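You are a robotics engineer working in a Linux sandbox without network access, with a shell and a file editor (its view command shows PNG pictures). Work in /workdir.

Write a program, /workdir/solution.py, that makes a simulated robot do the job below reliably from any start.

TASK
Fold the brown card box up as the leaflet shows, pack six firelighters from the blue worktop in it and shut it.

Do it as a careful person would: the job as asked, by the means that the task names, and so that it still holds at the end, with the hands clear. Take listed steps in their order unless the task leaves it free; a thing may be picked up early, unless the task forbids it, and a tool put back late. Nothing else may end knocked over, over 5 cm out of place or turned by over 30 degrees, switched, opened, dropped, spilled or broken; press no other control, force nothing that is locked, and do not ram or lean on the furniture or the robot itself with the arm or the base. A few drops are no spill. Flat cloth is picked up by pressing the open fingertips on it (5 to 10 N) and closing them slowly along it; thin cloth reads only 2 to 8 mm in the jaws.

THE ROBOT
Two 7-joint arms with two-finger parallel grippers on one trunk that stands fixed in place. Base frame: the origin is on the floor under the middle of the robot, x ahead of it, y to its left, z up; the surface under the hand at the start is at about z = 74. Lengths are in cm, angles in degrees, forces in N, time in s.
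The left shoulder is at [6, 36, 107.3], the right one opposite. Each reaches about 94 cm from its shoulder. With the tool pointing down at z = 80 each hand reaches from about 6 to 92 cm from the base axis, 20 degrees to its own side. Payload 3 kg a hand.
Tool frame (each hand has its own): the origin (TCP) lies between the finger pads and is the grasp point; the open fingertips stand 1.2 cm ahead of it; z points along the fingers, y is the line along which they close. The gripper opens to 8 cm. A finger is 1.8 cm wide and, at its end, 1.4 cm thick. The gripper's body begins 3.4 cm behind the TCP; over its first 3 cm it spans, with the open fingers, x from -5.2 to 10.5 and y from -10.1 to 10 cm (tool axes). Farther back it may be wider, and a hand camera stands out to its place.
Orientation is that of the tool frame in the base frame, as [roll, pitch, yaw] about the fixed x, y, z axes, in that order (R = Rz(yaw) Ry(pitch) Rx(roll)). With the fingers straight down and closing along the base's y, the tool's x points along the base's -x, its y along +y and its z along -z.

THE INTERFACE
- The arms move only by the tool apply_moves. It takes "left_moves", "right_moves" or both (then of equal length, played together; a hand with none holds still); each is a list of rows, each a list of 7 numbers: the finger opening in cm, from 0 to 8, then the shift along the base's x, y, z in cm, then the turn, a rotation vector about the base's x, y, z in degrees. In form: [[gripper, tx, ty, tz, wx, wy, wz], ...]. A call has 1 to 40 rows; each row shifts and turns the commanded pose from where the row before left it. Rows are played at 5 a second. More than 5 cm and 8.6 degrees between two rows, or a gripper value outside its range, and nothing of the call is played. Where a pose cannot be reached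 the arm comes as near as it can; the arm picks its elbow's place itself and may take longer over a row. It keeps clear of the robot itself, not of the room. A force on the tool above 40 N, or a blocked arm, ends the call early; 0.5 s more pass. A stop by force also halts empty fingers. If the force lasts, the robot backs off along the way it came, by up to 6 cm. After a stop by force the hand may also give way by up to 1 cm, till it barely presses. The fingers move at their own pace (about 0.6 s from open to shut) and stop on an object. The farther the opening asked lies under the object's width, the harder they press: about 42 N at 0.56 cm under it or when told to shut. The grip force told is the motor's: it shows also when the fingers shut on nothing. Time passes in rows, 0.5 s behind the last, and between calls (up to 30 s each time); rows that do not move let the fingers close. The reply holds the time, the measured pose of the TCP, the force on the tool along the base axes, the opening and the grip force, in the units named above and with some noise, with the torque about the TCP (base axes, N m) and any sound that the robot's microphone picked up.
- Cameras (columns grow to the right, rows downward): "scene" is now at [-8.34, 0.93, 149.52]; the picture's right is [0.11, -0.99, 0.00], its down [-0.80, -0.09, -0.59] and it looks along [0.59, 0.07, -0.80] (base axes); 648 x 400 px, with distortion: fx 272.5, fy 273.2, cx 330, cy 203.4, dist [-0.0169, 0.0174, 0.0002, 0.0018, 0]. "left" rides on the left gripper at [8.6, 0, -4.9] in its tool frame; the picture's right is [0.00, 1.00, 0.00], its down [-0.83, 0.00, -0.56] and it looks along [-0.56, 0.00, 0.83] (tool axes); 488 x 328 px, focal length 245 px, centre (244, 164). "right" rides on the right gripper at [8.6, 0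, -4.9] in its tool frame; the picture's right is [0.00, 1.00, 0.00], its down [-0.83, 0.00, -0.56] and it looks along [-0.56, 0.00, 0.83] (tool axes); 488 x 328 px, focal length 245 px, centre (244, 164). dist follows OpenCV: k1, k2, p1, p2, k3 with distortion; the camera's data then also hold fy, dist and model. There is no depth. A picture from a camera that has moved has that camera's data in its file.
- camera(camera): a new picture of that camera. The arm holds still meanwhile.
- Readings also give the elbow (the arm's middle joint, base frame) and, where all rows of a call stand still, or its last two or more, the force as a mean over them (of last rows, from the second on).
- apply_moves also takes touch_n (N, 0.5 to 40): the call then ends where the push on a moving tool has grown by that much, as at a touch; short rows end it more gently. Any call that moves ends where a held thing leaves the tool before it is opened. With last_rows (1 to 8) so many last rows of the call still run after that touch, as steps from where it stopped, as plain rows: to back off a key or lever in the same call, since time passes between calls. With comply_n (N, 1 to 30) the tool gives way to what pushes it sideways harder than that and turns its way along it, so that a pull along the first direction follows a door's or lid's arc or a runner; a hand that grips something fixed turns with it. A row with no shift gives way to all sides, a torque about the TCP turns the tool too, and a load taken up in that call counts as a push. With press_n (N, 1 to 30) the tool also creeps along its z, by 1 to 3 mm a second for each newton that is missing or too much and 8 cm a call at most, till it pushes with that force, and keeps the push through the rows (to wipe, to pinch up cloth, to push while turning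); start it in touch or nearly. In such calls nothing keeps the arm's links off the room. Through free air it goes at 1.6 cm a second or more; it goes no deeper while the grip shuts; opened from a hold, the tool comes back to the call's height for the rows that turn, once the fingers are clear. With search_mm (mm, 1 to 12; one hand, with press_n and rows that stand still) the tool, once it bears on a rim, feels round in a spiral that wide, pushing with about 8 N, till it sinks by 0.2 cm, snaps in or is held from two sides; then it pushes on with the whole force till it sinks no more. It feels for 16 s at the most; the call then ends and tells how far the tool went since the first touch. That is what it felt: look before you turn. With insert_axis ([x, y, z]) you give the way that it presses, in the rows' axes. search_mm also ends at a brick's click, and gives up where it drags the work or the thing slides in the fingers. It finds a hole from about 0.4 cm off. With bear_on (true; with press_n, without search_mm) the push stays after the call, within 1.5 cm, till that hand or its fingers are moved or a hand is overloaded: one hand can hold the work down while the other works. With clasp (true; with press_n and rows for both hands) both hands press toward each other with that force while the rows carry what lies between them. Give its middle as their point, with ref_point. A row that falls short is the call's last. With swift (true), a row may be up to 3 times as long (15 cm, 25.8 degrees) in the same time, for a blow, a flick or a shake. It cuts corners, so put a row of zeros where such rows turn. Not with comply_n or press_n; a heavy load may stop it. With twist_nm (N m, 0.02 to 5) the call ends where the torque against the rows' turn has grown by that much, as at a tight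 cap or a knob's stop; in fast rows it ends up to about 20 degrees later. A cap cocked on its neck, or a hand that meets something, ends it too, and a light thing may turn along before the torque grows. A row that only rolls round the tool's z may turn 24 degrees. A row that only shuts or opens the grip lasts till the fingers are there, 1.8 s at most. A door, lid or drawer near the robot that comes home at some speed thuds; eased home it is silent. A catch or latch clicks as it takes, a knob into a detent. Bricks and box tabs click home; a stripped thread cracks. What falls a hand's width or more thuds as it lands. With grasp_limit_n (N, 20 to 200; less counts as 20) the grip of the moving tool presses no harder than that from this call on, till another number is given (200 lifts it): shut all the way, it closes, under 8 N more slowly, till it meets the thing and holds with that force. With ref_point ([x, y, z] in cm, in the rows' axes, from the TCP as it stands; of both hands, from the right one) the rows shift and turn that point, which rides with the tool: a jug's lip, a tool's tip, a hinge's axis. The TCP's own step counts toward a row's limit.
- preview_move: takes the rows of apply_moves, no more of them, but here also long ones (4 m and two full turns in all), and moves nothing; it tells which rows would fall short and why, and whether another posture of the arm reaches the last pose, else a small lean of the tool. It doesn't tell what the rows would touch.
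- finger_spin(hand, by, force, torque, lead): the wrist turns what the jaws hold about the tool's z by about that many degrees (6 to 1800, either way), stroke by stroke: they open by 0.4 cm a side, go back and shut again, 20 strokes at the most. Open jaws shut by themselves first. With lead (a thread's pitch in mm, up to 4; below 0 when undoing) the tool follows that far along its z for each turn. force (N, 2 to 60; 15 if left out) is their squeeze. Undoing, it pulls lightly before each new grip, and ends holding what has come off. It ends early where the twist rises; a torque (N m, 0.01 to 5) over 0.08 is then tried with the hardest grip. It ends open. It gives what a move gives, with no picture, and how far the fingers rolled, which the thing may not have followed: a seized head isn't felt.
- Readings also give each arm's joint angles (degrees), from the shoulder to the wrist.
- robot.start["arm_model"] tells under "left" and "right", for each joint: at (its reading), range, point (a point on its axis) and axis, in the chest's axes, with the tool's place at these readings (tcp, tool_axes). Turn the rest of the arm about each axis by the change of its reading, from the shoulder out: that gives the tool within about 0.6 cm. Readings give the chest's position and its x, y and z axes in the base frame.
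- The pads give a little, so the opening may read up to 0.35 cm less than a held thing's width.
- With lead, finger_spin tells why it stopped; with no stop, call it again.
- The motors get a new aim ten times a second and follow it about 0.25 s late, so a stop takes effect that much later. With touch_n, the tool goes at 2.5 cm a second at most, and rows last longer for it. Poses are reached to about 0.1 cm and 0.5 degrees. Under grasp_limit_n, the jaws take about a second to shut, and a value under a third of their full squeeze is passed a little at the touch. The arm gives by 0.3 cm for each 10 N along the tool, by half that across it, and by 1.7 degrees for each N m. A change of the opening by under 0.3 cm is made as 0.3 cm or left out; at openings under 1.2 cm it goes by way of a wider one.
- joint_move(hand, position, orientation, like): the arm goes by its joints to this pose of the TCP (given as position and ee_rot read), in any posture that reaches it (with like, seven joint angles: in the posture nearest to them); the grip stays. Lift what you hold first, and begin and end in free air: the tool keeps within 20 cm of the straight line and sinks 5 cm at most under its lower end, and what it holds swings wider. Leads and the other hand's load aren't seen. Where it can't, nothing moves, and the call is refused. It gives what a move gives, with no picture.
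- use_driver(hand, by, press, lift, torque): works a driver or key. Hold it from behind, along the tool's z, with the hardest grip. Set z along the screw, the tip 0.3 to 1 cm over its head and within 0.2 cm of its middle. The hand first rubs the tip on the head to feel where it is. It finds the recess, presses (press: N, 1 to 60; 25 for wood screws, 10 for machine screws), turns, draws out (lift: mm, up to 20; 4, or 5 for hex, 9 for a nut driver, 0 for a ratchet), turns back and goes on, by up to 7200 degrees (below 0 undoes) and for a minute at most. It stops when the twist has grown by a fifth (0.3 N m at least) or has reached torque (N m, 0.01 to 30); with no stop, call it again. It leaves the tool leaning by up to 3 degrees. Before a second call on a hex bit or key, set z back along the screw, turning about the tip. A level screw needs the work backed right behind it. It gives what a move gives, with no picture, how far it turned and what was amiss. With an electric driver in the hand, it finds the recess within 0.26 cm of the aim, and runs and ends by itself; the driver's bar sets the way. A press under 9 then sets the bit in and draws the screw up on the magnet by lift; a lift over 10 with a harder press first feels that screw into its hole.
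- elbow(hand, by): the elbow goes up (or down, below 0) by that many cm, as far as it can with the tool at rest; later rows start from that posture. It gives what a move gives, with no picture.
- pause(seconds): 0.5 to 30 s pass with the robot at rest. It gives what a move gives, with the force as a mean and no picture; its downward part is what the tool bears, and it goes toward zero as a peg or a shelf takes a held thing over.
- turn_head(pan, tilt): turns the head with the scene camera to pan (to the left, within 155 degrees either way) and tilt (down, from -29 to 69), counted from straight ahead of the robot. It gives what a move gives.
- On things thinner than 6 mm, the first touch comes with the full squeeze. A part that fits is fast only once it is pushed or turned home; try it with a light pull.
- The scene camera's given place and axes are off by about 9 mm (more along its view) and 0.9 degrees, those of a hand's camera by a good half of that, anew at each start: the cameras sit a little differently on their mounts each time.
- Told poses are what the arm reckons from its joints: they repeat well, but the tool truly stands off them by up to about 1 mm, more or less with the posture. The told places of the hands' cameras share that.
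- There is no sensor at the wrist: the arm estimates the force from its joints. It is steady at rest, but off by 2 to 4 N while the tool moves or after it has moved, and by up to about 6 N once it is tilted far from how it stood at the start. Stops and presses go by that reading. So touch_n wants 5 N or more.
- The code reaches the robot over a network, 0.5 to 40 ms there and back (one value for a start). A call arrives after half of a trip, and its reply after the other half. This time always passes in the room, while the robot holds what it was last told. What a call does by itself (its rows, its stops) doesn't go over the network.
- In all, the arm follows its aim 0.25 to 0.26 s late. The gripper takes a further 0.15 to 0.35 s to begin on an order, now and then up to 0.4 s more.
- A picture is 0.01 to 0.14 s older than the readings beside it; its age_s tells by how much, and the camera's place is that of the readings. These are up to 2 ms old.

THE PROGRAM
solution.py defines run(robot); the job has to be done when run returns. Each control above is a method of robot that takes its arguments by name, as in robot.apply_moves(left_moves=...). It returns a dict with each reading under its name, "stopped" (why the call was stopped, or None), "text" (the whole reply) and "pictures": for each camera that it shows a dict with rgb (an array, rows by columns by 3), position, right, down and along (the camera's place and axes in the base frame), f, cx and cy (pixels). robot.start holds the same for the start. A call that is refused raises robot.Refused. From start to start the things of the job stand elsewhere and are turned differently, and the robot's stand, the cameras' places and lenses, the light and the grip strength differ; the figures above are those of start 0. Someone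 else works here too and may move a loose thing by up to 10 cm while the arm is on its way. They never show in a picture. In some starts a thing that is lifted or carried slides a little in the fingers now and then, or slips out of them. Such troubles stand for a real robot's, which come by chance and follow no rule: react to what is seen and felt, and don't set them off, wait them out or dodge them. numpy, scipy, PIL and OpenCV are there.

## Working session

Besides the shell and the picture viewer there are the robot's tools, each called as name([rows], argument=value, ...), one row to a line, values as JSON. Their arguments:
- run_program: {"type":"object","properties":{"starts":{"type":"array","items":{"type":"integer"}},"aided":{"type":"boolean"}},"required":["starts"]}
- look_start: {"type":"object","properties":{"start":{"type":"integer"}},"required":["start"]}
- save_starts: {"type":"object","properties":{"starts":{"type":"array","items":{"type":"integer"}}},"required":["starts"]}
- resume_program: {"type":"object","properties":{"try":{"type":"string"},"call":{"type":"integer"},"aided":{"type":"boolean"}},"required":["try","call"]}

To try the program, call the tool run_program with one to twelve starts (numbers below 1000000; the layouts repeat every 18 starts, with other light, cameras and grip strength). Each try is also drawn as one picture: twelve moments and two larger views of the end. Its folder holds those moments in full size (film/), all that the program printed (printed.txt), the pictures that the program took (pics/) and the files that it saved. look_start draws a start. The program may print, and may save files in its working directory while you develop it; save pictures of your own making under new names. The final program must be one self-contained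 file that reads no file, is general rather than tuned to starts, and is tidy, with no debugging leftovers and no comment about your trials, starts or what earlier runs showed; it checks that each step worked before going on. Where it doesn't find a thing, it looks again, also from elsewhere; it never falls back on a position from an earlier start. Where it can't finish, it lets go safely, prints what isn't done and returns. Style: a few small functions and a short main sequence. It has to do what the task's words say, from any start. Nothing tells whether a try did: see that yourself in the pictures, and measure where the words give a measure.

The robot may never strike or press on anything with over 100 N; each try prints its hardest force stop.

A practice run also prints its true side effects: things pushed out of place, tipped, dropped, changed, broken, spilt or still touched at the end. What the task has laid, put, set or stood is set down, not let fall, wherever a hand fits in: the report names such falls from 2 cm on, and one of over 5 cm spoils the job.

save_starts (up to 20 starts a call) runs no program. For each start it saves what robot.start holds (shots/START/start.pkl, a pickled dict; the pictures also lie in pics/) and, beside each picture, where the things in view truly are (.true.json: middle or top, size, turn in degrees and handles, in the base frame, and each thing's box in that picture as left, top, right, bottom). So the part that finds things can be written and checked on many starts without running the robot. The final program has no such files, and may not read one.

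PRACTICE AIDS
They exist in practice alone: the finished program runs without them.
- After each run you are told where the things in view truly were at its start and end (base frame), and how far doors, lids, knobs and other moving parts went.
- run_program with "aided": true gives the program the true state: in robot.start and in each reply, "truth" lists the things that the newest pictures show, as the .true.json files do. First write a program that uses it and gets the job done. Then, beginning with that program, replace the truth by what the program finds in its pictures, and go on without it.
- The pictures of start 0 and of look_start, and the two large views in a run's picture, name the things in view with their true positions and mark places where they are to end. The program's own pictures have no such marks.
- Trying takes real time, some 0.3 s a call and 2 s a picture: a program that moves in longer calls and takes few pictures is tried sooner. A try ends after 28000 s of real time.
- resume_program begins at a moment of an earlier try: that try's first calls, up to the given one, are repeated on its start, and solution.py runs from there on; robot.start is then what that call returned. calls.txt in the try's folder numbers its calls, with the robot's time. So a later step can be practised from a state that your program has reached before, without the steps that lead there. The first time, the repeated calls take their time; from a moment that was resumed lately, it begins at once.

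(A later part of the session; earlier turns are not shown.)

```bash
cd /workdir && sed -n 830,1236p solution.py
```

```text
def fold_ears(job):
    def folded(name):
        """An ear hardly shows over the blank, but falls short if the blank has turned with it."""
        return job.box[name] > 65 and abs(wrap(job.box["yaw"] - in_middle(job)[0].yaw)) < 8

    for end in ("front", "back"):
        for side in HANDS:
            name = f"{side} {end} ear"
            attempt(job, f"folding the {name}", lambda: swing_ear(job, side, end),
                    lambda: folded(name), {name: 82}, in_middle(job))


def lift_front(job):
    """Take the end of the front wall's strip and lift it, while the left hand holds a side."""
    arms, crease = job.arms, Crease(job.frame, "inner", (0, -7.4))
    r = scoop(job, "right", crease, 0.35)
    side = Crease(job.frame, "left side", (2.5, 0), 0)
    arms.travel({"left": side.grasp(89, 10, 4.5)})
    arms.go({"left": [side.grasp(89, 3, 4.5)]}, 2)
    arms.pinch("left", 200)
    arms.work({"left": [side.grasp(89, 2.8, 0)]})

    def lifted(wall, r=r, opening=0):
        pose = crease.grasp(71 + 0.57 * wall, r, opening, 0.4 * (1 - wall / 180))
        return crease.moved(pose, 0, -4.5 * (1 - cos(wall)), 4.5 * sin(wall))

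    arms.work({"right": [lifted(wall) for wall in np.linspace(7, 55, 8)]}, 0.4, 3)
    arms.wait(6)
    job.flat_card = arms.width("right")
    arms.work({"right": [lifted(wall) for wall in (45, 38, 32)]}, 0.5, 3)
    arms.grip("right", 3)
    arms.go({"right": [lifted(32, 9, 3)]})
    arms.grip("left", 4.5)
    arms.go({"left": [side.grasp(89, 10, 4.5)]})


def break_top(job):
    """Clamp the strip across its last crease and bend the stiff crease next to it."""
    arms, frame, wall = job.arms, job.frame, np.clip(job.box["front"], 22, 26)

    def clamp(rise, angle, r, opening=0):
        crease = job.spot("front", -11.06, 0, CARD / 2, front=wall + rise)
        return frame.put(crease, ry(angle - 90) * down(-90), opening, (0, 0, TIP + r))

    job.approach({"right": clamp(0, 66, 7, 3.2)})
    for r in (-0.3, -0.6):
        arms.grip("right", 3.2)
        arms.work({"right": [clamp(0, 66, r, 3.2)]}, 1.5)
        arms.pinch("right", 200, most=1)
        if arms.width("right") > job.flat_card + 0.03:
            break
    arms.work({"right": [clamp(rise, angle, r) for rise, angle in
                         ((0, 80), (0, 92), (2, 105), (4, 118))]}, 0.4, 4)
    arms.wait(6)
    arms.work({"right": [clamp(2, 90, r)]}, 0.4, 4)
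    arms.grip("right", 3)
    arms.go({"right": [clamp(2, 90, 6, 3)]})


def astride(job, z, width, opening=None):
    """The right hand with one finger behind the front wall and the other in the tray."""
    return job.frame.put((-7.31, -7, z), down(-90), width if opening is None else opening,
                         (0, width / 2, TIP))


def squeeze(job, *steps):
    """Springy card that gives in the jaws stops a move, which then has to be made again."""
    for step in steps:
        for _ in range(4):
            if not job.arms.move({"right": [astride(job, *step)]}, 0.2, grasp_limit_n=20):
                break


def on_strip(job, front, top, inner, r, opening=3.6):
    """The right hand's leading fingertip on the inner wall, r from its crease."""
    over = front + top + inner > 180   # from there on the fingertip's other edge bears
    point = job.spot("inner", -11.71 - max(r - FINGER * over, 0), -7, 0,
                     front=front, top=top, inner=inner)
    return job.frame.put(point, down(-90), opening, (0, -opening / 2 - FINGER * (not over), TIP))


def push_strip(job, *stages):
    """Hold the blank down and push the front wall's strip through stages of on_strip."""
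    arms, start = job.arms, [job.box[name] for name in ("front", "top", "inner")]
    stages = np.maximum([(*start, stages[0][3]), *stages], (*start, 0))
    hold_down(job, "left", 20, -5, 0, lean=12)
    before = job.frame.moved(on_strip(job, *stages[0]),
                             -2.5 * sin(sum(start)), 0, max(-2.5 * cos(sum(start)), 0))
    arms.travel({"right": raised(before, 7)})
    arms.go({"right": [before]}, 2)
    for first, last in zip(stages, stages[1:]):
        arms.work({"right": [on_strip(job, *stage) for stage in np.linspace(first, last, 6)]}, 0.4)


def stand_front(job):
    arms = job.arms
    push_strip(job, (84, 45, 28, 0.4))
    arms.wait(6)
    arms.work({"right": [job.frame.moved(arms.aim["right"], -4.5, 0, 0)]}, 0.5)
    arms.go({"right": [raised(arms.aim["right"], 7)]}, 3)


def roll_over(job):
    """Roll the inner wall over the ears, till the other finger is behind the front wall."""
    arms = job.arms
    push_strip(job, (58, 53, 34, 2.7), (84, 60, 40, 2.8), (87, 72, 50, 3.1))
    rolled = {**job.box, "top": 72, "inner": 50}
    if search([job.view("right")], rolled, {"front": 20})["front"] < 65:
        raise Failed("the wall did not come up")
    arms.move({"right": [on_strip(job, 90, 80, 58, 3.1, 2.4)]}, 0.2, grasp_limit_n=20)
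    arms.go({"left": [raised(arms.aim["left"], 8)]})
    squeeze(job, (3, 1.95), (2.85, 1.5))
    arms.wait(5)
    squeeze(job, (1.7, 2.1))


def lock_front(job):
    """Squeeze the two walls together and press on their top till the tabs click home."""
    arms = job.arms
    if job.box["top"] + job.box["inner"] < 130:
        roll_over(job)
    else:
        job.approach({"right": astride(job, 10, 5)})
    squeeze(job, (0.55, 2.8), (0.55, 2.2), (0.55, 1.6), (0.55, 0.95, 0))
    arms.pinch("right", 200, 0.6, 1.6)
    on_top = job.frame.put((-5.9, 7, 4.9), down(90), 0, (0, 0, TIP))
    arms.travel({"left": raised(on_top, 7)})
    arms.go({"left": [on_top]}, 2)
    for force in (20, 28, 28):
        arms.press("left", force, bear_on=True)
        for opening in (1.2, 0, 1.05):
            if arms.clicks < 2:
                arms.grip("right", opening, 5, grasp_limit_n=20)
        if arms.clicks >= 2:
            break
    arms.grip("right", 3)
    arms.wait(5)
    arms.move({"left": [raised(on_top, z) for z in (0, 7)]}, 1)
    arms.go({"right": [astride(job, 9, 0.95, 3)]}, 3)


def fold_front(job):
    attempt(job, "lifting the front wall", lambda: lift_front(job),
            lambda: job.box["front"] > 15, {"front": 26, "inner": 28}, at_edge(job, "inner", 7))
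    attempt(job, "breaking the wall's top", lambda: break_top(job),
            lambda: job.box["top"] + job.box["inner"] > 45, {"front": 24, "top": 30, "inner": 26})
    attempt(job, "standing the front wall up", lambda: stand_front(job),
            lambda: job.box["front"] > 35, {"front": 46, "top": 36, "inner": 24})
    locked = {"front": 89, "top": 89, "inner": 90, "left front ear": 90, "right front ear": 90}
    attempt(job, "locking the front wall", lambda: lock_front(job),
            lambda: job.arms.clicks >= 2 and job.box["front"] > 80, locked)
    job.box.update(locked)


def fold_wings(job):
    def square_up(name):
        hold_down(job, "left", -1, 0, 180)
        overbend(job, "right", Crease(job.frame, name, (0.5, 0), 0), job.box[name], 163, 2.3)

    for name in ("left wing", "flap", "right wing"):
        raise_flap(job, name)
    for name in ("left wing", "right wing"):
        attempt(job, f"squaring the {name}", lambda: square_up(name),
                lambda: job.box[name] > 88, {name: 94}, in_middle(job))


def behind_lid(job, back, lid, camera, off=0):
    """The shut fingers, leaning by 50 degrees, against the outside of the lid."""
    beyond = 1.54 * (back + lid < 40)   # a low lid lies with its end on the fingers' side
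    point = job.spot("lid", 22.85 + beyond, 0, -off, back=back, lid=lid)
    side = HALF_FINGER * -cos(camera) * (1 if back + lid < 130 else -1)
    return job.frame.put(point, ry(50) * down(camera), 0, (side, 0, TIP - beyond))


def push_back(job):
    """Lift the lid by a wing, then push it upright from behind, which bends the back wall."""
    arms, frame = job.arms, job.frame

    def wing(back, opening=0, d=2.2):
        point = job.spot("lid", 21.05, 8.7, CARD / 2 + d, back=back, lid=0)
        return frame.put(point, ry(-0.55 * back) * down(0), opening)

    hold_down(job, "left", -4.6, 0, 180, 15)
    if job.box["back"] < 12:
        arms.travel({"right": wing(0, 4, 9)})
        arms.go({"right": [wing(0, 4)]}, 2)
        arms.pinch("right", 20)
        arms.work({"right": [wing(back) for back in range(5, 41, 5)]}, 1, 4)
        arms.wait(4)
        arms.work({"right": [wing(back) for back in (35, 30, 25, 22)]}, 1, 4)
        arms.grip("right", 3)
        arms.go({"right": [wing(22, 3, 8)]})
    low = behind_lid(job, 12, 0, 180)
    arms.travel({"right": frame.moved(low, 6, 0, 10)})
    arms.go({"right": [frame.moved(low, 4, 0, 0)]}, 2)
    arms.work({"right": [behind_lid(job, back, 0, 180) for back in np.linspace(12, 92, 14)]}, 1)
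    arms.wait(7)
    arms.work({"right": [behind_lid(job, back, 0, 180) for back in range(80, 39, -10)]}, 1.5)
    arms.go({"right": [frame.moved(arms.aim["right"], 6, 0, 3)]}, 3)


def raise_back(job):
    attempt(job, "raising the back wall", lambda: push_back(job),
            lambda: job.box["back"] > 30, {"back": 42, "lid": 6}, in_middle(job))


# ---------------------------------------------------------------- the firelighters

SLOTS = [(u, v) for u in (2.75, -2.3) for v in (5.1, 0, -5.1)]
HOLD = TABLE + 2.3   # the height at which the fingers take one


def find_firelighters(job):
    """All six, from the head's camera and, if need be, from the hands' too."""
    for forward in (0, 10, -1):
        job.overview()
        found = job.scene.firelighters()
        for view in job.side_views(forward, 110) if len(found) < 6 else ():
            found += [seen for seen in view.firelighters() if room(seen, found) > 3]
        if len(found) == 6:
            job.arms.rest()
            return found
    raise Failed("not all six firelighters are in sight")


def room(point, others):
    """The distance to the nearest of the others."""
    return min((np.linalg.norm(np.subtract(point[:2], other[:2])) for other in others), default=99)


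def fetch(job, hand, spot, others, azimuth):
    """Take a firelighter, after a close look, with the fingers clear of the others."""
    def clearance(azimuth):
        return min(room(spot + side * unit(azimuth + 90), others) for side in (-4.2, 4.2))

    arms = job.arms
    azimuth = max(azimuth + np.array([0, 15, -15, 30, -30, 45, -45, 60, -60, 75, -75, 90]),
                  key=lambda a: min(clearance(a), 4.5))
    arms.travel({hand: put([*spot, TABLE + 12], down(azimuth), 7)})
    near = [seen for seen in job.view(hand).firelighters() if room(seen, [spot]) < 2]
    if not near:
        raise Failed("a firelighter is no longer where it was")
    arms.go({hand: [put([*near[0], TABLE + 6], down(azimuth), 7)]})
    arms.work({hand: [put([*near[0], HOLD], down(azimuth), 7)]}, 1, touch_n=10)
    arms.pinch(hand, 20, 4, 4.9)


def deliver(job, hand, stops, azimuth, lift, floor=0):
    """Carry the firelighter low along the stops and set it down at the last."""
    arms = job.arms
    way = [(*arms.pose(hand), 0), *(put([*stop[:2], HOLD], down(azimuth), 0) for stop in stops)]
    arms.work({hand: [raised(pose, lift) for pose in way]}, 2.5)
    arms.move({hand: [raised(way[-1], floor)]}, 0.5, touch_n=7)
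    arms.take_stock(hand)
    arms.grip(hand, 5.1)
    arms.go({hand: [put([*stops[-1][:2], TABLE + 8], down(azimuth), 5.1)]}, 2)


def shift_all(job, what, misplaced, move):
    """Move firelighters one by one till none is misplaced."""
    for _ in range(14):
        found = find_firelighters(job)
        wrong = [spot for spot in found if misplaced(spot)]
        if not wrong:
            return
        spot = min(wrong, key=lambda spot: abs(spot[1]))
        try:
            move("left" if spot[1] > 0 else "right", spot,
                 [other for other in found if other is not spot])
        except Failed as trouble:
            print(f"{what}: {trouble}")
            job.arms.let_go()
    raise Failed(f"{what} did not succeed")


def clear_space(job):
    def park(hand, spot, others):
        first = max(job.edge + 10, 36)
        bays = [(first + 8 * i, y * SIGN[hand]) for y in (44, 52) for i in range(4)]
        fetch(job, hand, spot, others, 180)
        deliver(job, hand, [max(bays, key=lambda bay: min(room(bay, others), 7.5))], 180, 3.2)

    shift_all(job, "clearing the worktop", lambda spot: abs(spot[1]) < 41, park)
    job.look()


def pack(job):
    def slots():
        return [job.frame(u, v, 0) for u, v in SLOTS]

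    def put_in(hand, spot, others):
        job.look()
        s, free = SIGN[hand], [slot for slot in slots() if room(slot, others) > 3]
        if not free:
            raise Failed("no place in the box is free")
        slot = max(free, key=lambda slot: s * slot[1])
        fetch(job, hand, spot, others, 135 * s)
        job.check_box()
        stops = [slot + (0, 14 * s, 0), slot] if room(spot, [slot]) > 14 else [slot]
        deliver(job, hand, stops, job.box["yaw"] + 135 * s, 4.8, CARD)

    place(job, *in_middle(job, 0))
    shift_all(job, "packing", lambda spot: room(spot, slots()) > 1.2, put_in)


# ---------------------------------------------------------------- shutting

def from_front(job, point, lean=52, off=0):
    """The shut left fingers, leaning toward the box, with their upper corner at a point."""
    return job.frame.put(point, ry(-lean) * down(0), 0, (HALF_FINGER, 0, TIP + off))


def brace(job):
    """Set the left fingers against the front wall, so that the box cannot slide."""
    job.approach({"left": from_front(job, (-10, 0, 11))})
    job.arms.go({"left": [from_front(job, (-10, 0, 3.3))]}, 3)
    job.arms.work({"left": [from_front(job, (-7.35, 0, 3.3))]}, 1)


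def crease_lid(job):
    """Push the lid over from behind. It springs back to about upright."""
    def over(lid):
        return behind_lid(job, np.interp(lid, (20, 48, 67), (86, 84, 86)), lid, 0)

    arms, frame, behind = job.arms, job.frame, behind_lid(job, 42, 0, 0, 3)
    brace(job)
    job.approach({"right": frame.moved(behind, 6, 0, 10)})
    arms.go({"right": [frame.moved(behind, 4, 0, 2), behind]}, 2)
    arms.work({"right": [behind_lid(job, back, 0, 0) for back in range(40, 89, 8)]}, 1)
    arms.work({"right": [over(lid) for lid in range(11, 72, 4)]}, 0.7, 4)
    arms.wait(6)
    arms.work({"right": [over(lid) for lid in range(61, -10, -10)]}, 1.5)
    arms.go({"left": [from_front(job, (-10, 0, 3.3))], "right": [frame.moved(over(0), 8, 0, 2)]}, 2)


def close_lid(job):
    """Bring the lid down with the right hand, tuck the flap in with the left and press it home."""
    arms, frame = job.arms, job.frame

    def on_flap(lid, flap, lean=52, r=1.8, off=0):
        point = job.spot("flap", 24.39 + r, 0, 0, back=90, lid=lid, flap=flap)
        return from_front(job, point, lean, off)

    def on_corner(lid, du=0, dz=0):
        """Open fingers astride the rear top corner: one behind the wall, one on the lid."""
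        return frame.put((7.35 + du, 0, 3 + dz), ry(101 - lid) * down(-90), 6, (0, -3, TIP))

    brace(job)
    job.approach({"right": on_corner(62, 13, 8)})
    arms.go({"right": [on_corner(62, 12)]}, 3)
    arms.work({"right": [on_corner(62, 2)]}, 0.6)
    arms.work({"right": [on_corner(64)]}, 0.3)
    arms.work({"left": [from_front(job, (-10, 0, 3.3)), on_flap(63, 68, off=3)]}, 2)
    arms.work({"left": [on_flap(63, 68), on_flap(64, 76)]}, 0.5)
    for lid, flap, lean, r in ((67, 85, 48, 2), (70, 98, 45, 2), (72, 110, 42, 2),
                               (76, 113, 40, 1.8), (79, 110, 38, 1.3), (82, 104, 36, 0.9)):
        arms.work({"left": [on_flap(lid, flap, lean, r)], "right": [on_corner(lid)]}, 0.25, 2)
    arms.work({"left": [frame.moved(arms.aim["left"], -2, 0, 0.6)]}, 0.25)
    arms.work({"left": [frame.moved(arms.aim["left"], -8, 0, 6)]}, 3)
    arms.work({"right": [on_corner(lid) for lid in (86, 90)]}, 0.25, 2)
    arms.wait(8)
    arms.work({"right": [on_corner(90, 0.6, 1)]}, 0.3)
    arms.go({"right": [on_corner(90, 0.6, 13)]}, 2)


def shut(job):
    def slope():
        return job.box["back"] + job.box["lid"]

    def bring_down():
        attempt(job, "creasing the lid", lambda: crease_lid(job),
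                lambda: slope() > 75, {"back": 55, "lid": 38}, in_middle(job))
        place(job, *in_middle(job))
        close_lid(job)

    attempt(job, "shutting the lid", bring_down,
            lambda: job.box["back"] > 82 and slope() > 175, {"back": 88, "lid": 92})


# ---------------------------------------------------------------- the job

STEPS = (
    ("find the blank", Job.survey),
    ("clear a space", clear_space),
    ("fold up the sides", fold_sides),
    ("fold in the ears", fold_ears),
    ("roll the front wall into its slots", fold_front),
    ("fold the lid's wings and flap", fold_wings),
    ("raise the back wall", raise_back),
    ("pack the firelighters", pack),
    ("shut the lid", shut),
)


def run(robot):
    job = Job(robot)
    for number, (_, step) in enumerate(STEPS):
        try:
            step(job)
        except Failed as trouble:
            print(f"Stopped: {trouble}. Not done:", "; ".join(name for name, _ in STEPS[number:]))
            try:
                job.arms.let_go()
            except Failed as trouble:
                print(f"The hands could not be cleared: {trouble}")
            return
    print("The box is folded, packed and shut.")
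```

run_program(starts=[120,121,122,123,124,125,126,127,128,129,130,131])

```text
start 120: the program ran to its end; ended at 1667 s after 848 calls; force stops 1, the hardest at 40 N; side effects: none; picture: runs/079_start120/film.png
truly, at the start (base frame, cm): brown card box middle [56.1, 3.7, 74.1], turned -109.0 degrees; firelighter middle [76.4, 20.0, 75.3], turned -30.0 degrees; brown card box inside top [56.2, 3.6, 74.3], turned -109.0 degrees; firelighter middle [67.0, -23.7, 75.3], turned 161.0 degrees; firelighter middle [64.9, -34.0, 75.3], turned 84.0 degrees; firelighter middle [45.6, -17.1, 75.3], turned 83.0 degrees; firelighter middle [43.8, 26.2, 75.3], turned -71.0 degrees; firelighter middle [52.4, 36.0, 75.3], turned -20.0 degrees; brown card box left front ear middle [51.0, 17.2, 74.1], turned to 0.0 degrees (shut 90.0, open 0.0); brown card box left side middle [59.7, 14.2, 74.1], turned to 0.0 degrees (shut 90.0, open 0.0); brown card box right back ear middle [61.0, -9.8, 74.1], turned to 0.0 degrees (shut 90.0, open 0.0); brown card box inner wall middle [43.2, 8.1, 74.1], turned to 0.0 degrees (shut 90.0, open 0.0); brown card box wall top middle [45.3, 7.4, 74.1], turned to -0.0 degrees (shut 90.0, open 0.0); brown card box front wall middle [47.5, 6.7, 74.1], turned to -0.0 degrees (shut 90.0, open 0.0); brown card box right lid wing middle [69.7, -11.8, 74.1], turned to 0.0 degrees (shut 90.0, open 0.0); brown card box right side middle [52.4, -6.8, 74.1], turned to 0.0 degrees (shut 90.0, open 0.0)
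truly, at the end (base frame, cm): brown card box inside top [49.2, 6.1, 74.3], turned 179.0 degrees; brown card box wall top middle [49.3, 13.1, 78.1], turned to 85.2 degrees (shut 90.0, open 0.0); brown card box front wall middle [49.3, 13.5, 76.1], turned to 89.2 degrees (shut 90.0, open 0.0); brown card box inner wall middle [49.3, 12.8, 76.2], turned to 93.7 degrees (shut 90.0, open 0.0); brown card box lid flap middle [49.3, 12.3, 76.6], turned to 87.2 degrees (shut 90.0, open 0.0); brown card box lid middle [49.2, 5.6, 78.1], turned to 92.2 degrees (shut 90.0, open 0.0); brown card box left side middle [58.4, 6.2, 76.1], turned to 89.5 degrees (shut 90.0, open 0.0); brown card box right lid wing middle [40.5, 6.0, 76.6], turned to 92.4 degrees (shut 90.0, open 0.0); brown card box right side middle [40.0, 6.4, 76.1], turned to 88.8 degrees (shut 90.0, open 0.0)
truly, parts that move: brown card box left front ear turns from 90 (shut) to 0 (open) degrees: 0 at the start, -30.3 to 140.6 on the way, 89.5 at the end; brown card box left side turns from 90 (shut) to 0 (open) degrees: 0 at the start, 0 to 148.9 on the way, 89.5 at the end; brown card box right back ear turns from 90 (shut) to 0 (open) degrees: 0 at the start, -24.8 to 138.2 on the way, 89.3 at the end; brown card box inner wall turns from 90 (shut) to 0 (open) degrees: 0 at the start, 0 to 109.5 on the way, 93.7 at the end; brown card box wall top turns from 90 (shut) to 0 (open) degrees: -0 at the start, -0.1 to 97.5 on the way, 85.2 at the end; brown card box front wall turns from 90 (shut) to 0 (open) degrees: -0 at the start, -0.4 to 90.7 on the way, 89.2 at the end; brown card box right lid wing turns from 90 (shut) to 0 (open) degrees: 0 at the start, 0 to 156.4 on the way, 92.4 at the end; brown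 card box right side turns from 90 (shut) to 0 (open) degrees: 0 at the start, 0 to 146.6 on the way, 88.8 at the end
moving the box: stopped in row 4 (right hand): the force on the tool passed its limit at 40 N (the readings are from after the stop); the commanded pose is now the measured one
The box is folded, packed and shut.

start 121: the program ran to its end; ended at 1657 s after 835 calls; force stops 0; side effects: none; picture: runs/079_start121/film.png
truly, at the start (base frame, cm): brown card box middle [41.6, 8.0, 74.1], turned -96.0 degrees; firelighter middle [34.0, -10.1, 75.3], turned 65.0 degrees; brown card box inside top [41.8, 8.0, 74.3], turned -96.0 degrees; firelighter middle [61.6, 24.0, 75.3], turned -18.0 degrees; firelighter middle [35.3, 27.9, 75.3], turned -60.0 degrees; firelighter middle [37.1, -27.0, 75.3], turned 135.0 degrees; firelighter middle [46.3, 28.0, 75.3], turned -89.0 degrees; firelighter middle [51.1, -19.0, 75.3], turned -165.0 degrees; brown card box left back ear middle [51.8, 18.2, 74.1], turned to 0.0 degrees (shut 90.0, open 0.0); brown card box right lid wing middle [58.5, -3.9, 74.1], turned to 0.0 degrees (shut 90.0, open 0.0); brown card box left side middle [42.8, 19.1, 74.1], turned to 0.0 degrees (shut 90.0, open 0.0); brown card box right back ear middle [49.5, -3.9, 74.1], turned to 0.0 degrees (shut 90.0, open 0.0); brown card box left lid wing middle [60.6, 16.3, 74.1], turned to 0.0 degrees (shut 90.0, open 0.0); brown card box left front ear middle [33.6, 20.0, 74.1], turned to 0.0 degrees (shut 90.0, open 0.0); brown card box back wall middle [50.7, 7.1, 74.1], turned to -0.0 degrees (shut 90.0, open 0.0); brown card box lid middle [59.3, 6.3, 74.1], turned to 0.0 degrees (shut 90.0, open 0.0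)
truly, at the end (base frame, cm): brown card box inside top [44.9, 6.3, 74.3], turned 180.0 degrees; brown card box wall top middle [44.9, 13.3, 78.1], turned to 87.0 degrees (shut 90.0, open 0.0); brown card box front wall middle [44.9, 13.6, 76.1], turned to 89.2 degrees (shut 90.0, open 0.0); brown card box inner wall middle [44.9, 12.9, 76.2], turned to 91.9 degrees (shut 90.0, open 0.0); brown card box lid flap middle [44.9, 12.5, 76.4], turned to 86.8 degrees (shut 90.0, open 0.0); brown card box lid middle [44.9, 5.8, 78.0], turned to 92.7 degrees (shut 90.0, open 0.0); brown card box left side middle [54.1, 6.4, 76.1], turned to 89.2 degrees (shut 90.0, open 0.0); brown card box right lid wing middle [36.3, 6.0, 76.6], turned to 93.5 degrees (shut 90.0, open 0.0); brown card box right side middle [35.7, 6.4, 76.1], turned to 88.9 degrees (shut 90.0, open 0.0)
truly, parts that move: brown card box left back ear turns from 90 (shut) to 0 (open) degrees: 0 at the start, -30.3 to 139 on the way, 89.3 at the end; brown card box right lid wing turns from 90 (shut) to 0 (open) degrees: 0 at the start, 0 to 157.4 on the way, 93.5 at the end; brown card box left side turns from 90 (shut) to 0 (open) degrees: 0 at the start, 0 to 148.7 on the way, 89.2 at the end; brown card box right back ear turns from 90 (shut) to 0 (open) degrees: 0 at the start, -28.5 to 138.6 on the way, 89.3 at the end; brown card box left lid wing turns from 90 (shut) to 0 (open) degrees: 0 at the start, 0 to 159 on the way, 90.3 at the end; brown card box left front ear turns from 90 (shut) to 0 (open) degrees: 0 at the start, -29.7 to 141 on the way, 89.5 at the end; brown card box back wall turns from 90 (shut) to 0 (open) degrees: -0 at the start, -1.1 to 90.6 on the way, 87.6 at the end;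 brown card box lid turns from 90 (shut) to 0 (open) degrees: 0 at the start, -0.9 to 92.7 on the way, 92.7 at the end
The box is folded, packed and shut.

start 122: the program ran to its end; ended at 1665 s after 852 calls; force stops 2, the hardest at 40 N; side effects: none; picture: runs/079_start122/film.png
truly, at the start (base frame, cm): brown card box middle [52.7, -4.3, 74.1], turned -82.0 degrees; firelighter middle [61.5, 29.7, 75.3], turned -48.0 degrees; brown card box inside top [52.9, -4.3, 74.3], turned -82.0 degrees; firelighter middle [53.5, -41.0, 75.3], turned 82.0 degrees; firelighter middle [60.6, -32.3, 75.3], turned 154.0 degrees; firelighter middle [57.8, 20.1, 75.3], turned 5.0 degrees; firelighter middle [38.9, -23.1, 75.3], turned 90.0 degrees; firelighter middle [47.5, 17.2, 75.3], turned -123.0 degrees; brown card box right side middle [54.2, -15.3, 74.1], turned to 0.0 degrees (shut 90.0, open 0.0); brown card box right back ear middle [63.2, -14.0, 74.1], turned to 0.0 degrees (shut 90.0, open 0.0); brown card box right front ear middle [45.1, -16.5, 74.1], turned to 0.0 degrees (shut 90.0, open 0.0); brown card box right lid wing middle [71.9, -11.9, 74.1], turned to 0.0 degrees (shut 90.0, open 0.0); brown card box left back ear middle [60.1, 7.9, 74.1], turned to 0.0 degrees (shut 90.0, open 0.0); brown card box left lid wing middle [69.1, 8.2, 74.1], turned to 0.0 degrees (shut 90.0, open 0.0); brown card box left side middle [51.2, 6.7, 74.1], turned to 0.0 degrees (shut 90.0, open 0.0); brown card box back wall middle [61.7, -3.0, 74.1], turned to -0.0 degrees (shut 90.0, open 0.0)
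truly, at the end (base frame, cm): brown card box inside top [44.8, 6.0, 74.3], turned 179.0 degrees; brown card box wall top middle [44.9, 13.0, 78.1], turned to 85.8 degrees (shut 90.0, open 0.0); brown card box front wall middle [44.9, 13.3, 76.1], turned to 89.2 degrees (shut 90.0, open 0.0); brown card box inner wall middle [44.9, 12.6, 76.2], turned to 93.1 degrees (shut 90.0, open 0.0); brown card box lid flap middle [44.9, 12.2, 76.6], turned to 86.4 degrees (shut 90.0, open 0.0); brown card box lid middle [44.8, 5.4, 78.1], turned to 92.8 degrees (shut 90.0, open 0.0); brown card box left side middle [54.0, 6.0, 76.1], turned to 89.9 degrees (shut 90.0, open 0.0); brown card box right lid wing middle [36.2, 5.8, 76.7], turned to 93.5 degrees (shut 90.0, open 0.0)
truly, parts that move: brown card box right side turns from 90 (shut) to 0 (open) degrees: 0 at the start, 0 to 148.8 on the way, 89 at the end; brown card box right back ear turns from 90 (shut) to 0 (open) degrees: 0 at the start, -30.9 to 140.1 on the way, 89.2 at the end; brown card box right front ear turns from 90 (shut) to 0 (open) degrees: 0 at the start, -30.2 to 139.1 on the way, 89.5 at the end; brown card box right lid wing turns from 90 (shut) to 0 (open) degrees: 0 at the start, 0 to 157.8 on the way, 93.5 at the end; brown card box left back ear turns from 90 (shut) to 0 (open) degrees: 0 at the start, -30.4 to 141.4 on the way, 89.3 at the end; brown card box left lid wing turns from 90 (shut) to 0 (open) degrees: 0 at the start, 0 to 157 on the way, 90 at the end; brown card box left side turns from 90 (shut) to 0 (open) degrees: 0 at the start, 0 to 148.8 on the way, 89.9 at the end; brown card box back wall turns from 90 (shut) to 0 (open) degrees: -0 at the start, -0.3 to 90.6 on the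 way, 86.7 at the end
raising the right side: stopped in row 1 (right hand): the force on the tool passed its limit at 40 N (the readings are from after the stop); the commanded pose is now the measured one
The box is folded, packed and shut.

start 123: the program ran to its end; ended at 1683 s after 883 calls; force stops 1, the hardest at 40 N; side effects: none; picture: runs/079_start123/film.png
truly, at the start (base frame, cm): brown card box middle [44.9, -5.6, 74.1], turned -73.0 degrees; firelighter middle [32.9, -26.1, 75.3], turned 30.0 degrees; brown card box inside top [45.0, -5.5, 74.3], turned -73.0 degrees; firelighter middle [57.8, -32.8, 75.3], turned 117.0 degrees; firelighter middle [53.1, 25.8, 75.3], turned 41.0 degrees; firelighter middle [53.0, -22.6, 75.3], turned 174.0 degrees; firelighter middle [36.3, 34.7, 75.3], turned -46.0 degrees; firelighter middle [33.2, 26.2, 75.3], turned -52.0 degrees; brown card box right side middle [48.0, -16.2, 74.1], turned to 0.0 degrees (shut 90.0, open 0.0); brown card box right back ear middle [56.7, -13.6, 74.1], turned to 0.0 degrees (shut 90.0, open 0.0); brown card box right front ear middle [39.2, -18.9, 74.1], turned to 0.0 degrees (shut 90.0, open 0.0); brown card box right lid wing middle [65.0, -10.2, 74.1], turned to 0.0 degrees (shut 90.0, open 0.0); brown card box back wall middle [53.6, -3.0, 74.1], turned to -0.0 degrees (shut 90.0, open 0.0); brown card box front wall middle [36.1, -8.2, 74.1], turned to -0.0 degrees (shut 90.0, open 0.0); brown card box wall top middle [33.9, -8.8, 74.1], turned to -0.0 degrees (shut 90.0, open 0.0); brown card box inner wall middle [31.8, -9.5, 74.1], turned to 0.0 degrees (shut 90.0, open 0.0)
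truly, at the end (base frame, cm): brown card box wall top middle [44.8, 12.9, 78.1], turned to 85.7 degrees (shut 90.0, open 0.0); brown card box front wall middle [44.8, 13.3, 76.1], turned to 89.2 degrees (shut 90.0, open 0.0); brown card box lid flap middle [44.8, 12.1, 76.8], turned to 86.8 degrees (shut 90.0, open 0.0); brown card box inner wall middle [44.8, 12.5, 76.2], turned to 93.3 degrees (shut 90.0, open 0.0); brown card box lid middle [44.8, 5.3, 78.2], turned to 92.1 degrees (shut 90.0, open 0.0); brown card box left side middle [54.0, 6.1, 76.1], turned to 89.6 degrees (shut 90.0, open 0.0); brown card box right lid wing middle [36.2, 5.6, 76.8], turned to 92.8 degrees (shut 90.0, open 0.0)
truly, parts that move: brown card box right side turns from 90 (shut) to 0 (open) degrees: 0 at the start, 0 to 147.8 on the way, 88.8 at the end; brown card box right back ear turns from 90 (shut) to 0 (open) degrees: 0 at the start, -27.8 to 138.7 on the way, 89.2 at the end; brown card box right front ear turns from 90 (shut) to 0 (open) degrees: 0 at the start, -27.7 to 140.7 on the way, 89.5 at the end; brown card box right lid wing turns from 90 (shut) to 0 (open) degrees: 0 at the start, 0 to 156.4 on the way, 92.8 at the end; brown card box back wall turns from 90 (shut) to 0 (open) degrees: -0 at the start, -0.7 to 90.6 on the way, 86.6 at the end; brown card box front wall turns from 90 (shut) to 0 (open) degrees: -0 at the start, -0.3 to 90.9 on the way, 89.2 at the end; brown card box wall top turns from 90 (shut) to 0 (open) degrees: -0 at the start, -0.1 to 97.5 on the way, 85.7 at the end; brown card box inner wall turns from 90 (shut) to 0 (open) degrees: 0 at the start, 0 to 107.5 on the way, 93.3 at the end
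raising the left side: stopped in row 5 (right hand): the held thing left the tool; the commanded pose is now the measured one
raising the flap: stopped in row 1 (right hand): the force on the tool passed its limit at 40 N (the readings are from after the stop); the commanded pose is now the measured one
The box is folded, packed and shut.

start 124: the program ran to its end; ended at 1650 s after 837 calls; force stops 0; side effects: none; picture: runs/079_start124/film.png
truly, at the start (base frame, cm): brown card box middle [50.8, 9.3, 74.1], turned -122.0 degrees; firelighter middle [60.8, -20.7, 75.3], turned 133.0 degrees; brown card box inside top [51.0, 9.2, 74.3], turned -122.0 degrees; firelighter middle [58.8, 31.1, 75.3], turned 18.0 degrees; firelighter middle [36.7, 28.8, 75.3], turned -64.0 degrees; firelighter middle [47.6, -28.9, 75.3], turned 89.0 degrees; firelighter middle [50.1, -18.1, 75.3], turned 76.0 degrees; firelighter middle [40.3, 39.1, 75.3], turned -23.0 degrees; brown card box right lid wing middle [60.8, -8.8, 74.1], turned to 0.0 degrees (shut 90.0, open 0.0); brown card box right back ear middle [52.7, -4.9, 74.1], turned to 0.0 degrees (shut 90.0, open 0.0); brown card box lid middle [65.9, -0.1, 74.1], turned to 0.0 degrees (shut 90.0, open 0.0); brown card box lid flap middle [72.8, -4.4, 74.1], turned to 0.0 degrees (shut 90.0, open 0.0); brown card box back wall middle [58.6, 4.5, 74.1], turned to -0.0 degrees (shut 90.0, open 0.0); brown card box left front ear middle [48.8, 23.6, 74.1], turned to 0.0 degrees (shut 90.0, open 0.0); brown card box right side middle [45.0, -0.2, 74.1], turned to 0.0 degrees (shut 90.0, open 0.0); brown card box wall top middle [41.1, 15.3, 74.1], turned to -0.0 degrees (shut 90.0, open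 0.0)
truly, at the end (base frame, cm): brown card box inside top [45.0, 6.1, 74.3], turned -180.0 degrees; brown card box wall top middle [44.9, 13.1, 78.1], turned to 86.5 degrees (shut 90.0, open 0.0); brown card box front wall middle [44.9, 13.4, 76.1], turned to 89.2 degrees (shut 90.0, open 0.0); brown card box lid flap middle [44.9, 12.3, 76.8], turned to 88.9 degrees (shut 90.0, open 0.0); brown card box inner wall middle [44.9, 12.7, 76.2], turned to 92.4 degrees (shut 90.0, open 0.0); brown card box lid middle [45.0, 5.6, 78.2], turned to 90.5 degrees (shut 90.0, open 0.0); brown card box left side middle [54.2, 6.3, 76.1], turned to 88.9 degrees (shut 90.0, open 0.0); brown card box right lid wing middle [36.3, 5.9, 76.7], turned to 93.0 degrees (shut 90.0, open 0.0); brown card box right side middle [35.8, 6.2, 76.1], turned to 88.7 degrees (shut 90.0, open 0.0)
truly, parts that move: brown card box right lid wing turns from 90 (shut) to 0 (open) degrees: 0 at the start, 0 to 156.4 on the way, 93 at the end; brown card box right back ear turns from 90 (shut) to 0 (open) degrees: 0 at the start, -31.5 to 137.7 on the way, 89.3 at the end; brown card box lid turns from 90 (shut) to 0 (open) degrees: 0 at the start, -0.6 to 90.5 on the way, 90.5 at the end; brown card box lid flap turns from 90 (shut) to 0 (open) degrees: 0 at the start, 0 to 118.2 on the way, 88.9 at the end; brown card box back wall turns from 90 (shut) to 0 (open) degrees: -0 at the start, -0.6 to 90.6 on the way, 88.3 at the end; brown card box left front ear turns from 90 (shut) to 0 (open) degrees: 0 at the start, -45.3 to 139.9 on the way, 89.5 at the end; brown card box right side turns from 90 (shut) to 0 (open) degrees: 0 at the start, 0 to 149 on the way, 88.7 at the end; brown card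 box wall top turns from 90 (shut) to 0 (open) degrees: -0 at the start, -0.1 to 97 on the way, 86.5 at the end
The box is folded, packed and shut.

start 125: the program ran to its end; ended at 1677 s after 864 calls; force stops 0; side effects: none; picture: runs/079_start125/film.png
truly, at the start (base frame, cm): brown card box middle [46.2, 6.2, 74.1], turned -104.0 degrees; firelighter middle [37.4, 27.7, 75.3], turned -97.0 degrees; brown card box inside top [46.3, 6.2, 74.3], turned -104.0 degrees; firelighter middle [50.7, -22.7, 75.3], turned 128.0 degrees; firelighter middle [38.9, -16.8, 75.3], turned 94.0 degrees; firelighter middle [56.4, 35.3, 75.3], turned -80.0 degrees; firelighter middle [67.4, 26.8, 75.3], turned 28.0 degrees; firelighter middle [40.9, -26.2, 75.3], turned 118.0 degrees; brown card box left side middle [48.8, 17.0, 74.1], turned to 0.0 degrees (shut 90.0, open 0.0); brown card box left back ear middle [57.6, 14.9, 74.1], turned to 0.0 degrees (shut 90.0, open 0.0); brown card box left front ear middle [39.8, 19.2, 74.1], turned to 0.0 degrees (shut 90.0, open 0.0); brown card box right back ear middle [52.4, -6.7, 74.1], turned to 0.0 degrees (shut 90.0, open 0.0); brown card box right lid wing middle [61.2, -7.9, 74.1], turned to 0.0 degrees (shut 90.0, open 0.0); brown card box left lid wing middle [66.0, 11.9, 74.1], turned to 0.0 degrees (shut 90.0, open 0.0); brown card box right side middle [43.5, -4.6, 74.1], turned to 0.0 degrees (shut 90.0, open 0.0); brown card box lid middle [63.4, 2.0, 74.1], turned to 0.0 degrees (shut 90.0, open 0.0)
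truly, at the end (base frame, cm): brown card box inside top [45.0, 5.8, 74.3], turned -179.0 degrees; brown card box wall top middle [44.9, 12.9, 78.1], turned to 85.9 degrees (shut 90.0, open 0.0); brown card box front wall middle [44.9, 13.2, 76.1], turned to 89.2 degrees (shut 90.0, open 0.0); brown card box inner wall middle [44.9, 12.5, 76.2], turned to 93.1 degrees (shut 90.0, open 0.0); brown card box lid flap middle [44.9, 12.0, 76.6], turned to 86.1 degrees (shut 90.0, open 0.0); brown card box left side middle [54.2, 6.1, 76.1], turned to 89.3 degrees (shut 90.0, open 0.0); brown card box lid middle [45.0, 5.3, 78.1], turned to 93.1 degrees (shut 90.0, open 0.0)
truly, parts that move: brown card box left side turns from 90 (shut) to 0 (open) degrees: 0 at the start, 0 to 148.8 on the way, 89.3 at the end; brown card box left back ear turns from 90 (shut) to 0 (open) degrees: 0 at the start, -30.7 to 139.6 on the way, 89.2 at the end; brown card box left front ear turns from 90 (shut) to 0 (open) degrees: 0 at the start, -30 to 139.2 on the way, 89.5 at the end; brown card box right back ear turns from 90 (shut) to 0 (open) degrees: 0 at the start, -30.1 to 140.7 on the way, 89.2 at the end; brown card box right lid wing turns from 90 (shut) to 0 (open) degrees: 0 at the start, 0 to 157.7 on the way, 93.4 at the end; brown card box left lid wing turns from 90 (shut) to 0 (open) degrees: 0 at the start, 0 to 157.4 on the way, 90.2 at the end; brown card box right side turns from 90 (shut) to 0 (open) degrees: 0 at the start, 0 to 148.6 on the way, 89.1 at the end; brown card box lid turns from 90 (shut) to 0 (open) degrees: 0 at the start, -0.7 to 93.1 on the way, 93.1 at the end
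raising the left side: the fingers missed their hold
The box is folded, packed and shut.

start 126: the program ran to its end; ended at 1621 s after 846 calls; force stops 1, the hardest at 40 N; side effects: none; picture: runs/079_start126/film.png
truly, at the start (base frame, cm): brown card box middle [46.7, -3.9, 74.1], turned -89.0 degrees; firelighter middle [53.0, 23.5, 75.3], turned 40.0 degrees; brown card box inside top [46.9, -3.9, 74.3], turned -89.0 degrees; firelighter middle [55.4, -31.7, 75.3], turned 83.0 degrees; firelighter middle [44.1, 21.3, 75.3], turned -89.0 degrees; firelighter middle [40.4, 34.0, 75.3], turned -60.0 degrees; firelighter middle [42.8, -21.9, 75.3], turned 54.0 degrees; firelighter middle [52.6, -22.6, 75.3], turned 177.0 degrees; brown card box right back ear middle [55.9, -14.8, 74.1], turned to 0.0 degrees (shut 90.0, open 0.0); brown card box right side middle [46.8, -15.0, 74.1], turned to 0.0 degrees (shut 90.0, open 0.0); brown card box right front ear middle [37.6, -15.1, 74.1], turned to 0.0 degrees (shut 90.0, open 0.0); brown card box right lid wing middle [64.8, -13.8, 74.1], turned to 0.0 degrees (shut 90.0, open 0.0); brown card box back wall middle [55.8, -3.8, 74.1], turned to -0.0 degrees (shut 90.0, open 0.0); brown card box left back ear middle [55.6, 7.3, 74.1], turned to 0.0 degrees (shut 90.0, open 0.0); brown card box lid middle [64.4, -3.6, 74.1], turned to 0.0 degrees (shut 90.0, open 0.0); brown card box left lid wing middle [64.5, 6.5, 74.1], turned to 0.0 degrees (shut 90.0, open 0.0)
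truly, at the end (base frame, cm): brown card box middle [45.0, 6.1, 74.1], turned 180.0 degrees; brown card box inside top [45.0, 5.9, 74.3], turned 180.0 degrees; brown card box wall top middle [45.1, 13.0, 78.1], turned to 85.9 degrees (shut 90.0, open 0.0); brown card box front wall middle [45.1, 13.3, 76.1], turned to 89.2 degrees (shut 90.0, open 0.0); brown card box lid flap middle [45.1, 12.2, 76.6], turned to 89.9 degrees (shut 90.0, open 0.0); brown card box inner wall middle [45.1, 12.6, 76.2], turned to 93.0 degrees (shut 90.0, open 0.0); brown card box lid middle [45.0, 5.6, 78.1], turned to 90.0 degrees (shut 90.0, open 0.0); brown card box left side middle [54.2, 6.1, 76.1], turned to 89.7 degrees (shut 90.0, open 0.0); brown card box right lid wing middle [36.4, 5.9, 76.6], turned to 92.0 degrees (shut 90.0, open 0.0)
truly, parts that move: brown card box right back ear turns from 90 (shut) to 0 (open) degrees: 0 at the start, -29.9 to 138.9 on the way, 89.5 at the end; brown card box right side turns from 90 (shut) to 0 (open) degrees: 0 at the start, 0 to 148.6 on the way, 88.8 at the end; brown card box right front ear turns from 90 (shut) to 0 (open) degrees: 0 at the start, -29.2 to 140.7 on the way, 89.5 at the end; brown card box right lid wing turns from 90 (shut) to 0 (open) degrees: 0 at the start, 0 to 154.9 on the way, 92 at the end; brown card box back wall turns from 90 (shut) to 0 (open) degrees: -0 at the start, -0.2 to 90.6 on the way, 89.6 at the end; brown card box left back ear turns from 90 (shut) to 0 (open) degrees: 0 at the start, -45.2 to 138.9 on the way, 89.5 at the end; brown card box lid turns from 90 (shut) to 0 (open) degrees: 0 at the start, -0.7 to 90 on the way, 90 at the end; brown card box left lid wing turns from 90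 (shut) to 0 (open) degrees: 0 at the start, 0 to 159.8 on the way, 90.1 at the end
moving the box: stopped in row 13 (right hand): the force on the tool passed its limit at 40 N (the readings are from after the stop); the commanded pose is now the measured one
The box is folded, packed and shut.

start 127: the program ran to its end; ended at 1622 s after 830 calls; force stops 0; side effects: none; picture: runs/079_start127/film.png
truly, at the start (base frame, cm): brown card box middle [46.3, -0.4, 74.1], turned -125.0 degrees; firelighter middle [37.2, 35.0, 75.3], turned -6.0 degrees; brown card box inside top [46.5, -0.5, 74.3], turned -125.0 degrees; firelighter middle [37.4, 24.2, 75.3], turned -78.0 degrees; firelighter middle [58.5, -30.3, 75.3], turned 84.0 degrees; firelighter middle [50.2, -28.5, 75.3], turned 168.0 degrees; firelighter middle [32.3, -26.0, 75.3], turned 84.0 degrees; firelighter middle [45.2, 28.1, 75.3], turned 3.0 degrees; brown card box right lid wing middle [55.3, -19.0, 74.1], turned to 0.0 degrees (shut 90.0, open 0.0); brown card box lid flap middle [67.6, -15.1, 74.1], turned to 0.0 degrees (shut 90.0, open 0.0); brown card box lid middle [60.9, -10.5, 74.1], turned to 0.0 degrees (shut 90.0, open 0.0); brown card box right back ear middle [47.4, -14.6, 74.1], turned to 0.0 degrees (shut 90.0, open 0.0); brown card box back wall middle [53.8, -5.6, 74.1], turned to -0.0 degrees (shut 90.0, open 0.0); leaflet middle [86.1, -11.1, 87.3], turned -97.0 degrees; brown card box left front ear middle [45.0, 14.0, 74.1], turned to 0.0 degrees (shut 90.0, open 0.0); brown card box left lid wing middle [66.9, -2.3, 74.1], turned to 0.0 degrees (shut 90.0, open 0.0)
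truly, at the end (base frame, cm): brown card box middle [45.0, 6.5, 74.1], turned 180.0 degrees; brown card box inside top [45.0, 6.3, 74.3], turned 180.0 degrees; brown card box wall top middle [45.0, 13.3, 78.1], turned to 84.4 degrees (shut 90.0, open 0.0); brown card box front wall middle [45.0, 13.7, 76.1], turned to 89.2 degrees (shut 90.0, open 0.0); brown card box lid flap middle [45.0, 12.6, 76.7], turned to 88.1 degrees (shut 90.0, open 0.0); brown card box inner wall middle [45.0, 13.0, 76.2], turned to 94.5 degrees (shut 90.0, open 0.0); brown card box lid middle [45.0, 5.9, 78.1], turned to 91.3 degrees (shut 90.0, open 0.0); brown card box left side middle [54.1, 6.4, 76.1], turned to 90.4 degrees (shut 90.0, open 0.0); brown card box right lid wing middle [36.4, 6.2, 76.7], turned to 92.6 degrees (shut 90.0, open 0.0); brown card box right side middle [35.8, 6.5, 76.1], turned to 88.8 degrees (shut 90.0, open 0.0)
truly, parts that move: brown card box right lid wing turns from 90 (shut) to 0 (open) degrees: 0 at the start, 0 to 155.8 on the way, 92.6 at the end; brown card box lid flap turns from 90 (shut) to 0 (open) degrees: 0 at the start, 0 to 118.2 on the way, 88.1 at the end; brown card box lid turns from 90 (shut) to 0 (open) degrees: 0 at the start, -0.6 to 91.3 on the way, 91.3 at the end; brown card box right back ear turns from 90 (shut) to 0 (open) degrees: 0 at the start, -20.5 to 138.4 on the way, 89.3 at the end; brown card box back wall turns from 90 (shut) to 0 (open) degrees: -0 at the start, -0.6 to 90.6 on the way, 88 at the end; brown card box left front ear turns from 90 (shut) to 0 (open) degrees: 0 at the start, -42.7 to 139.7 on the way, 89.5 at the end; brown card box left lid wing turns from 90 (shut) to 0 (open) degrees: 0 at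 the start, 0 to 156.4 on the way, 89.9 at the end; brown card box left side turns from 90 (shut) to 0 (open) degrees: 0 at the start, 0 to 152.2 on the way, 90.4 at the end
The box is folded, packed and shut.

start 128: the program ran to its end; ended at 1606 s after 830 calls; force stops 0; side effects: none; picture: runs/079_start128/film.png
truly, at the start (base frame, cm): brown card box middle [60.9, 5.2, 74.1], turned -72.0 degrees; firelighter middle [51.8, 25.0, 75.3], turned -93.0 degrees; brown card box inside top [61.1, 5.3, 74.3], turned -72.0 degrees; firelighter middle [68.0, 23.0, 75.3], turned 10.0 degrees; firelighter middle [51.7, -29.8, 75.3], turned 122.0 degrees; firelighter middle [76.9, -24.0, 75.3], turned 140.0 degrees; firelighter middle [54.6, -19.5, 75.3], turned 68.0 degrees; firelighter middle [62.2, 30.8, 75.3], turned -58.0 degrees; brown card box left back ear middle [66.0, 18.6, 74.1], turned to 0.0 degrees (shut 90.0, open 0.0); brown card box left side middle [57.4, 15.8, 74.1], turned to 0.0 degrees (shut 90.0, open 0.0); brown card box right side middle [64.4, -5.3, 74.1], turned to 0.0 degrees (shut 90.0, open 0.0); brown card box right front ear middle [55.6, -8.2, 74.1], turned to 0.0 degrees (shut 90.0, open 0.0); brown card box left lid wing middle [74.8, 20.5, 74.1], turned to 0.0 degrees (shut 90.0, open 0.0); brown card box right back ear middle [73.0, -2.4, 74.1], turned to 0.0 degrees (shut 90.0, open 0.0); brown card box left front ear middle [48.7, 12.9, 74.1], turned to 0.0 degrees (shut 90.0, open 0.0); brown card box back wall middle [69.6, 8.1, 74.1], turned to -0.0 degrees (shut 90.0, open 0.0)
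truly, at the end (base frame, cm): brown card box middle [54.1, 6.1, 74.1], turned -180.0 degrees; brown card box inside top [54.1, 5.9, 74.3], turned -180.0 degrees; brown card box wall top middle [54.1, 13.0, 78.1], turned to 87.0 degrees (shut 90.0, open 0.0); brown card box front wall middle [54.1, 13.3, 76.1], turned to 89.2 degrees (shut 90.0, open 0.0); brown card box inner wall middle [54.1, 12.6, 76.2], turned to 91.9 degrees (shut 90.0, open 0.0); brown card box lid flap middle [54.1, 12.1, 76.4], turned to 86.2 degrees (shut 90.0, open 0.0); brown card box lid middle [54.1, 5.4, 78.0], turned to 93.3 degrees (shut 90.0, open 0.0); brown card box right side middle [44.9, 6.1, 76.1], turned to 89.0 degrees (shut 90.0, open 0.0); brown card box right lid wing middle [45.4, 5.6, 76.5], turned to 92.0 degrees (shut 90.0, open 0.0); brown card box left side middle [63.3, 6.1, 76.1], turned to 89.7 degrees (shut 90.0, open 0.0)
truly, parts that move: brown card box left back ear turns from 90 (shut) to 0 (open) degrees: 0 at the start, -37.9 to 139.5 on the way, 89.3 at the end; brown card box left side turns from 90 (shut) to 0 (open) degrees: 0 at the start, 0 to 150.7 on the way, 89.7 at the end; brown card box right side turns from 90 (shut) to 0 (open) degrees: 0 at the start, 0 to 146.2 on the way, 89 at the end; brown card box right front ear turns from 90 (shut) to 0 (open) degrees: 0 at the start, -23.3 to 138.6 on the way, 89.5 at the end; brown card box left lid wing turns from 90 (shut) to 0 (open) degrees: 0 at the start, 0 to 154.7 on the way, 90.1 at the end; brown card box right back ear turns from 90 (shut) to 0 (open) degrees: 0 at the start, -23.8 to 141 on the way, 89.3 at the end; brown card box left front ear turns from 90 (shut) to 0 (open) degrees: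 0 at the start, -37.3 to 139.1 on the way, 89.5 at the end; brown card box back wall turns from 90 (shut) to 0 (open) degrees: -0 at the start, -0.2 to 90.6 on the way, 87.3 at the end
The box is folded, packed and shut.

start 129: the program ran to its end; ended at 1620 s after 841 calls; force stops 0; side effects: none; picture: runs/079_start129/film.png
truly, at the start (base frame, cm): brown card box middle [49.4, -4.7, 74.1], turned 70.0 degrees; firelighter middle [49.4, 20.2, 75.3], turned -69.0 degrees; brown card box inside top [49.2, -4.6, 74.3], turned 70.0 degrees; firelighter middle [66.7, 19.2, 75.3], turned 3.0 degrees; firelighter middle [67.5, -15.4, 75.3], turned 150.0 degrees; firelighter middle [40.8, -25.5, 75.3], turned 81.0 degrees; firelighter middle [38.8, -34.0, 75.3], turned 102.0 degrees; firelighter middle [60.4, 31.1, 75.3], turned -47.0 degrees; brown card box left side middle [45.6, -15.2, 74.1], turned to 0.0 degrees (shut 90.0, open 0.0); brown card box left front ear middle [54.3, -18.3, 74.1], turned to 0.0 degrees (shut 90.0, open 0.0); brown card box left back ear middle [37.1, -12.1, 74.1], turned to 0.0 degrees (shut 90.0, open 0.0); brown card box front wall middle [58.0, -7.8, 74.1], turned to -0.0 degrees (shut 90.0, open 0.0); brown card box wall top middle [60.1, -8.6, 74.1], turned to -0.0 degrees (shut 90.0, open 0.0); brown card box right back ear middle [44.6, 8.8, 74.1], turned to 0.0 degrees (shut 90.0, open 0.0); brown card box inner wall middle [62.2, -9.3, 74.1], turned to 0.0 degrees (shut 90.0, open 0.0); brown card box right lid wing middle [35.9, 10.9, 74.1], turned to 0.0 degrees (shut 90.0, open 0.0)
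truly, at the end (base frame, cm): brown card box inside top [44.8, 6.1, 74.3], turned -180.0 degrees; brown card box wall top middle [44.8, 13.2, 78.1], turned to 86.8 degrees (shut 90.0, open 0.0); brown card box front wall middle [44.8, 13.5, 76.1], turned to 89.2 degrees (shut 90.0, open 0.0); brown card box lid flap middle [44.8, 12.3, 76.7], turned to 86.5 degrees (shut 90.0, open 0.0); brown card box inner wall middle [44.8, 12.8, 76.2], turned to 92.1 degrees (shut 90.0, open 0.0); brown card box left side middle [53.9, 6.4, 76.1], turned to 90.7 degrees (shut 90.0, open 0.0); brown card box lid middle [44.8, 5.6, 78.1], turned to 92.5 degrees (shut 90.0, open 0.0); brown card box right lid wing middle [36.3, 5.8, 76.7], turned to 95.9 degrees (shut 90.0, open 0.0)
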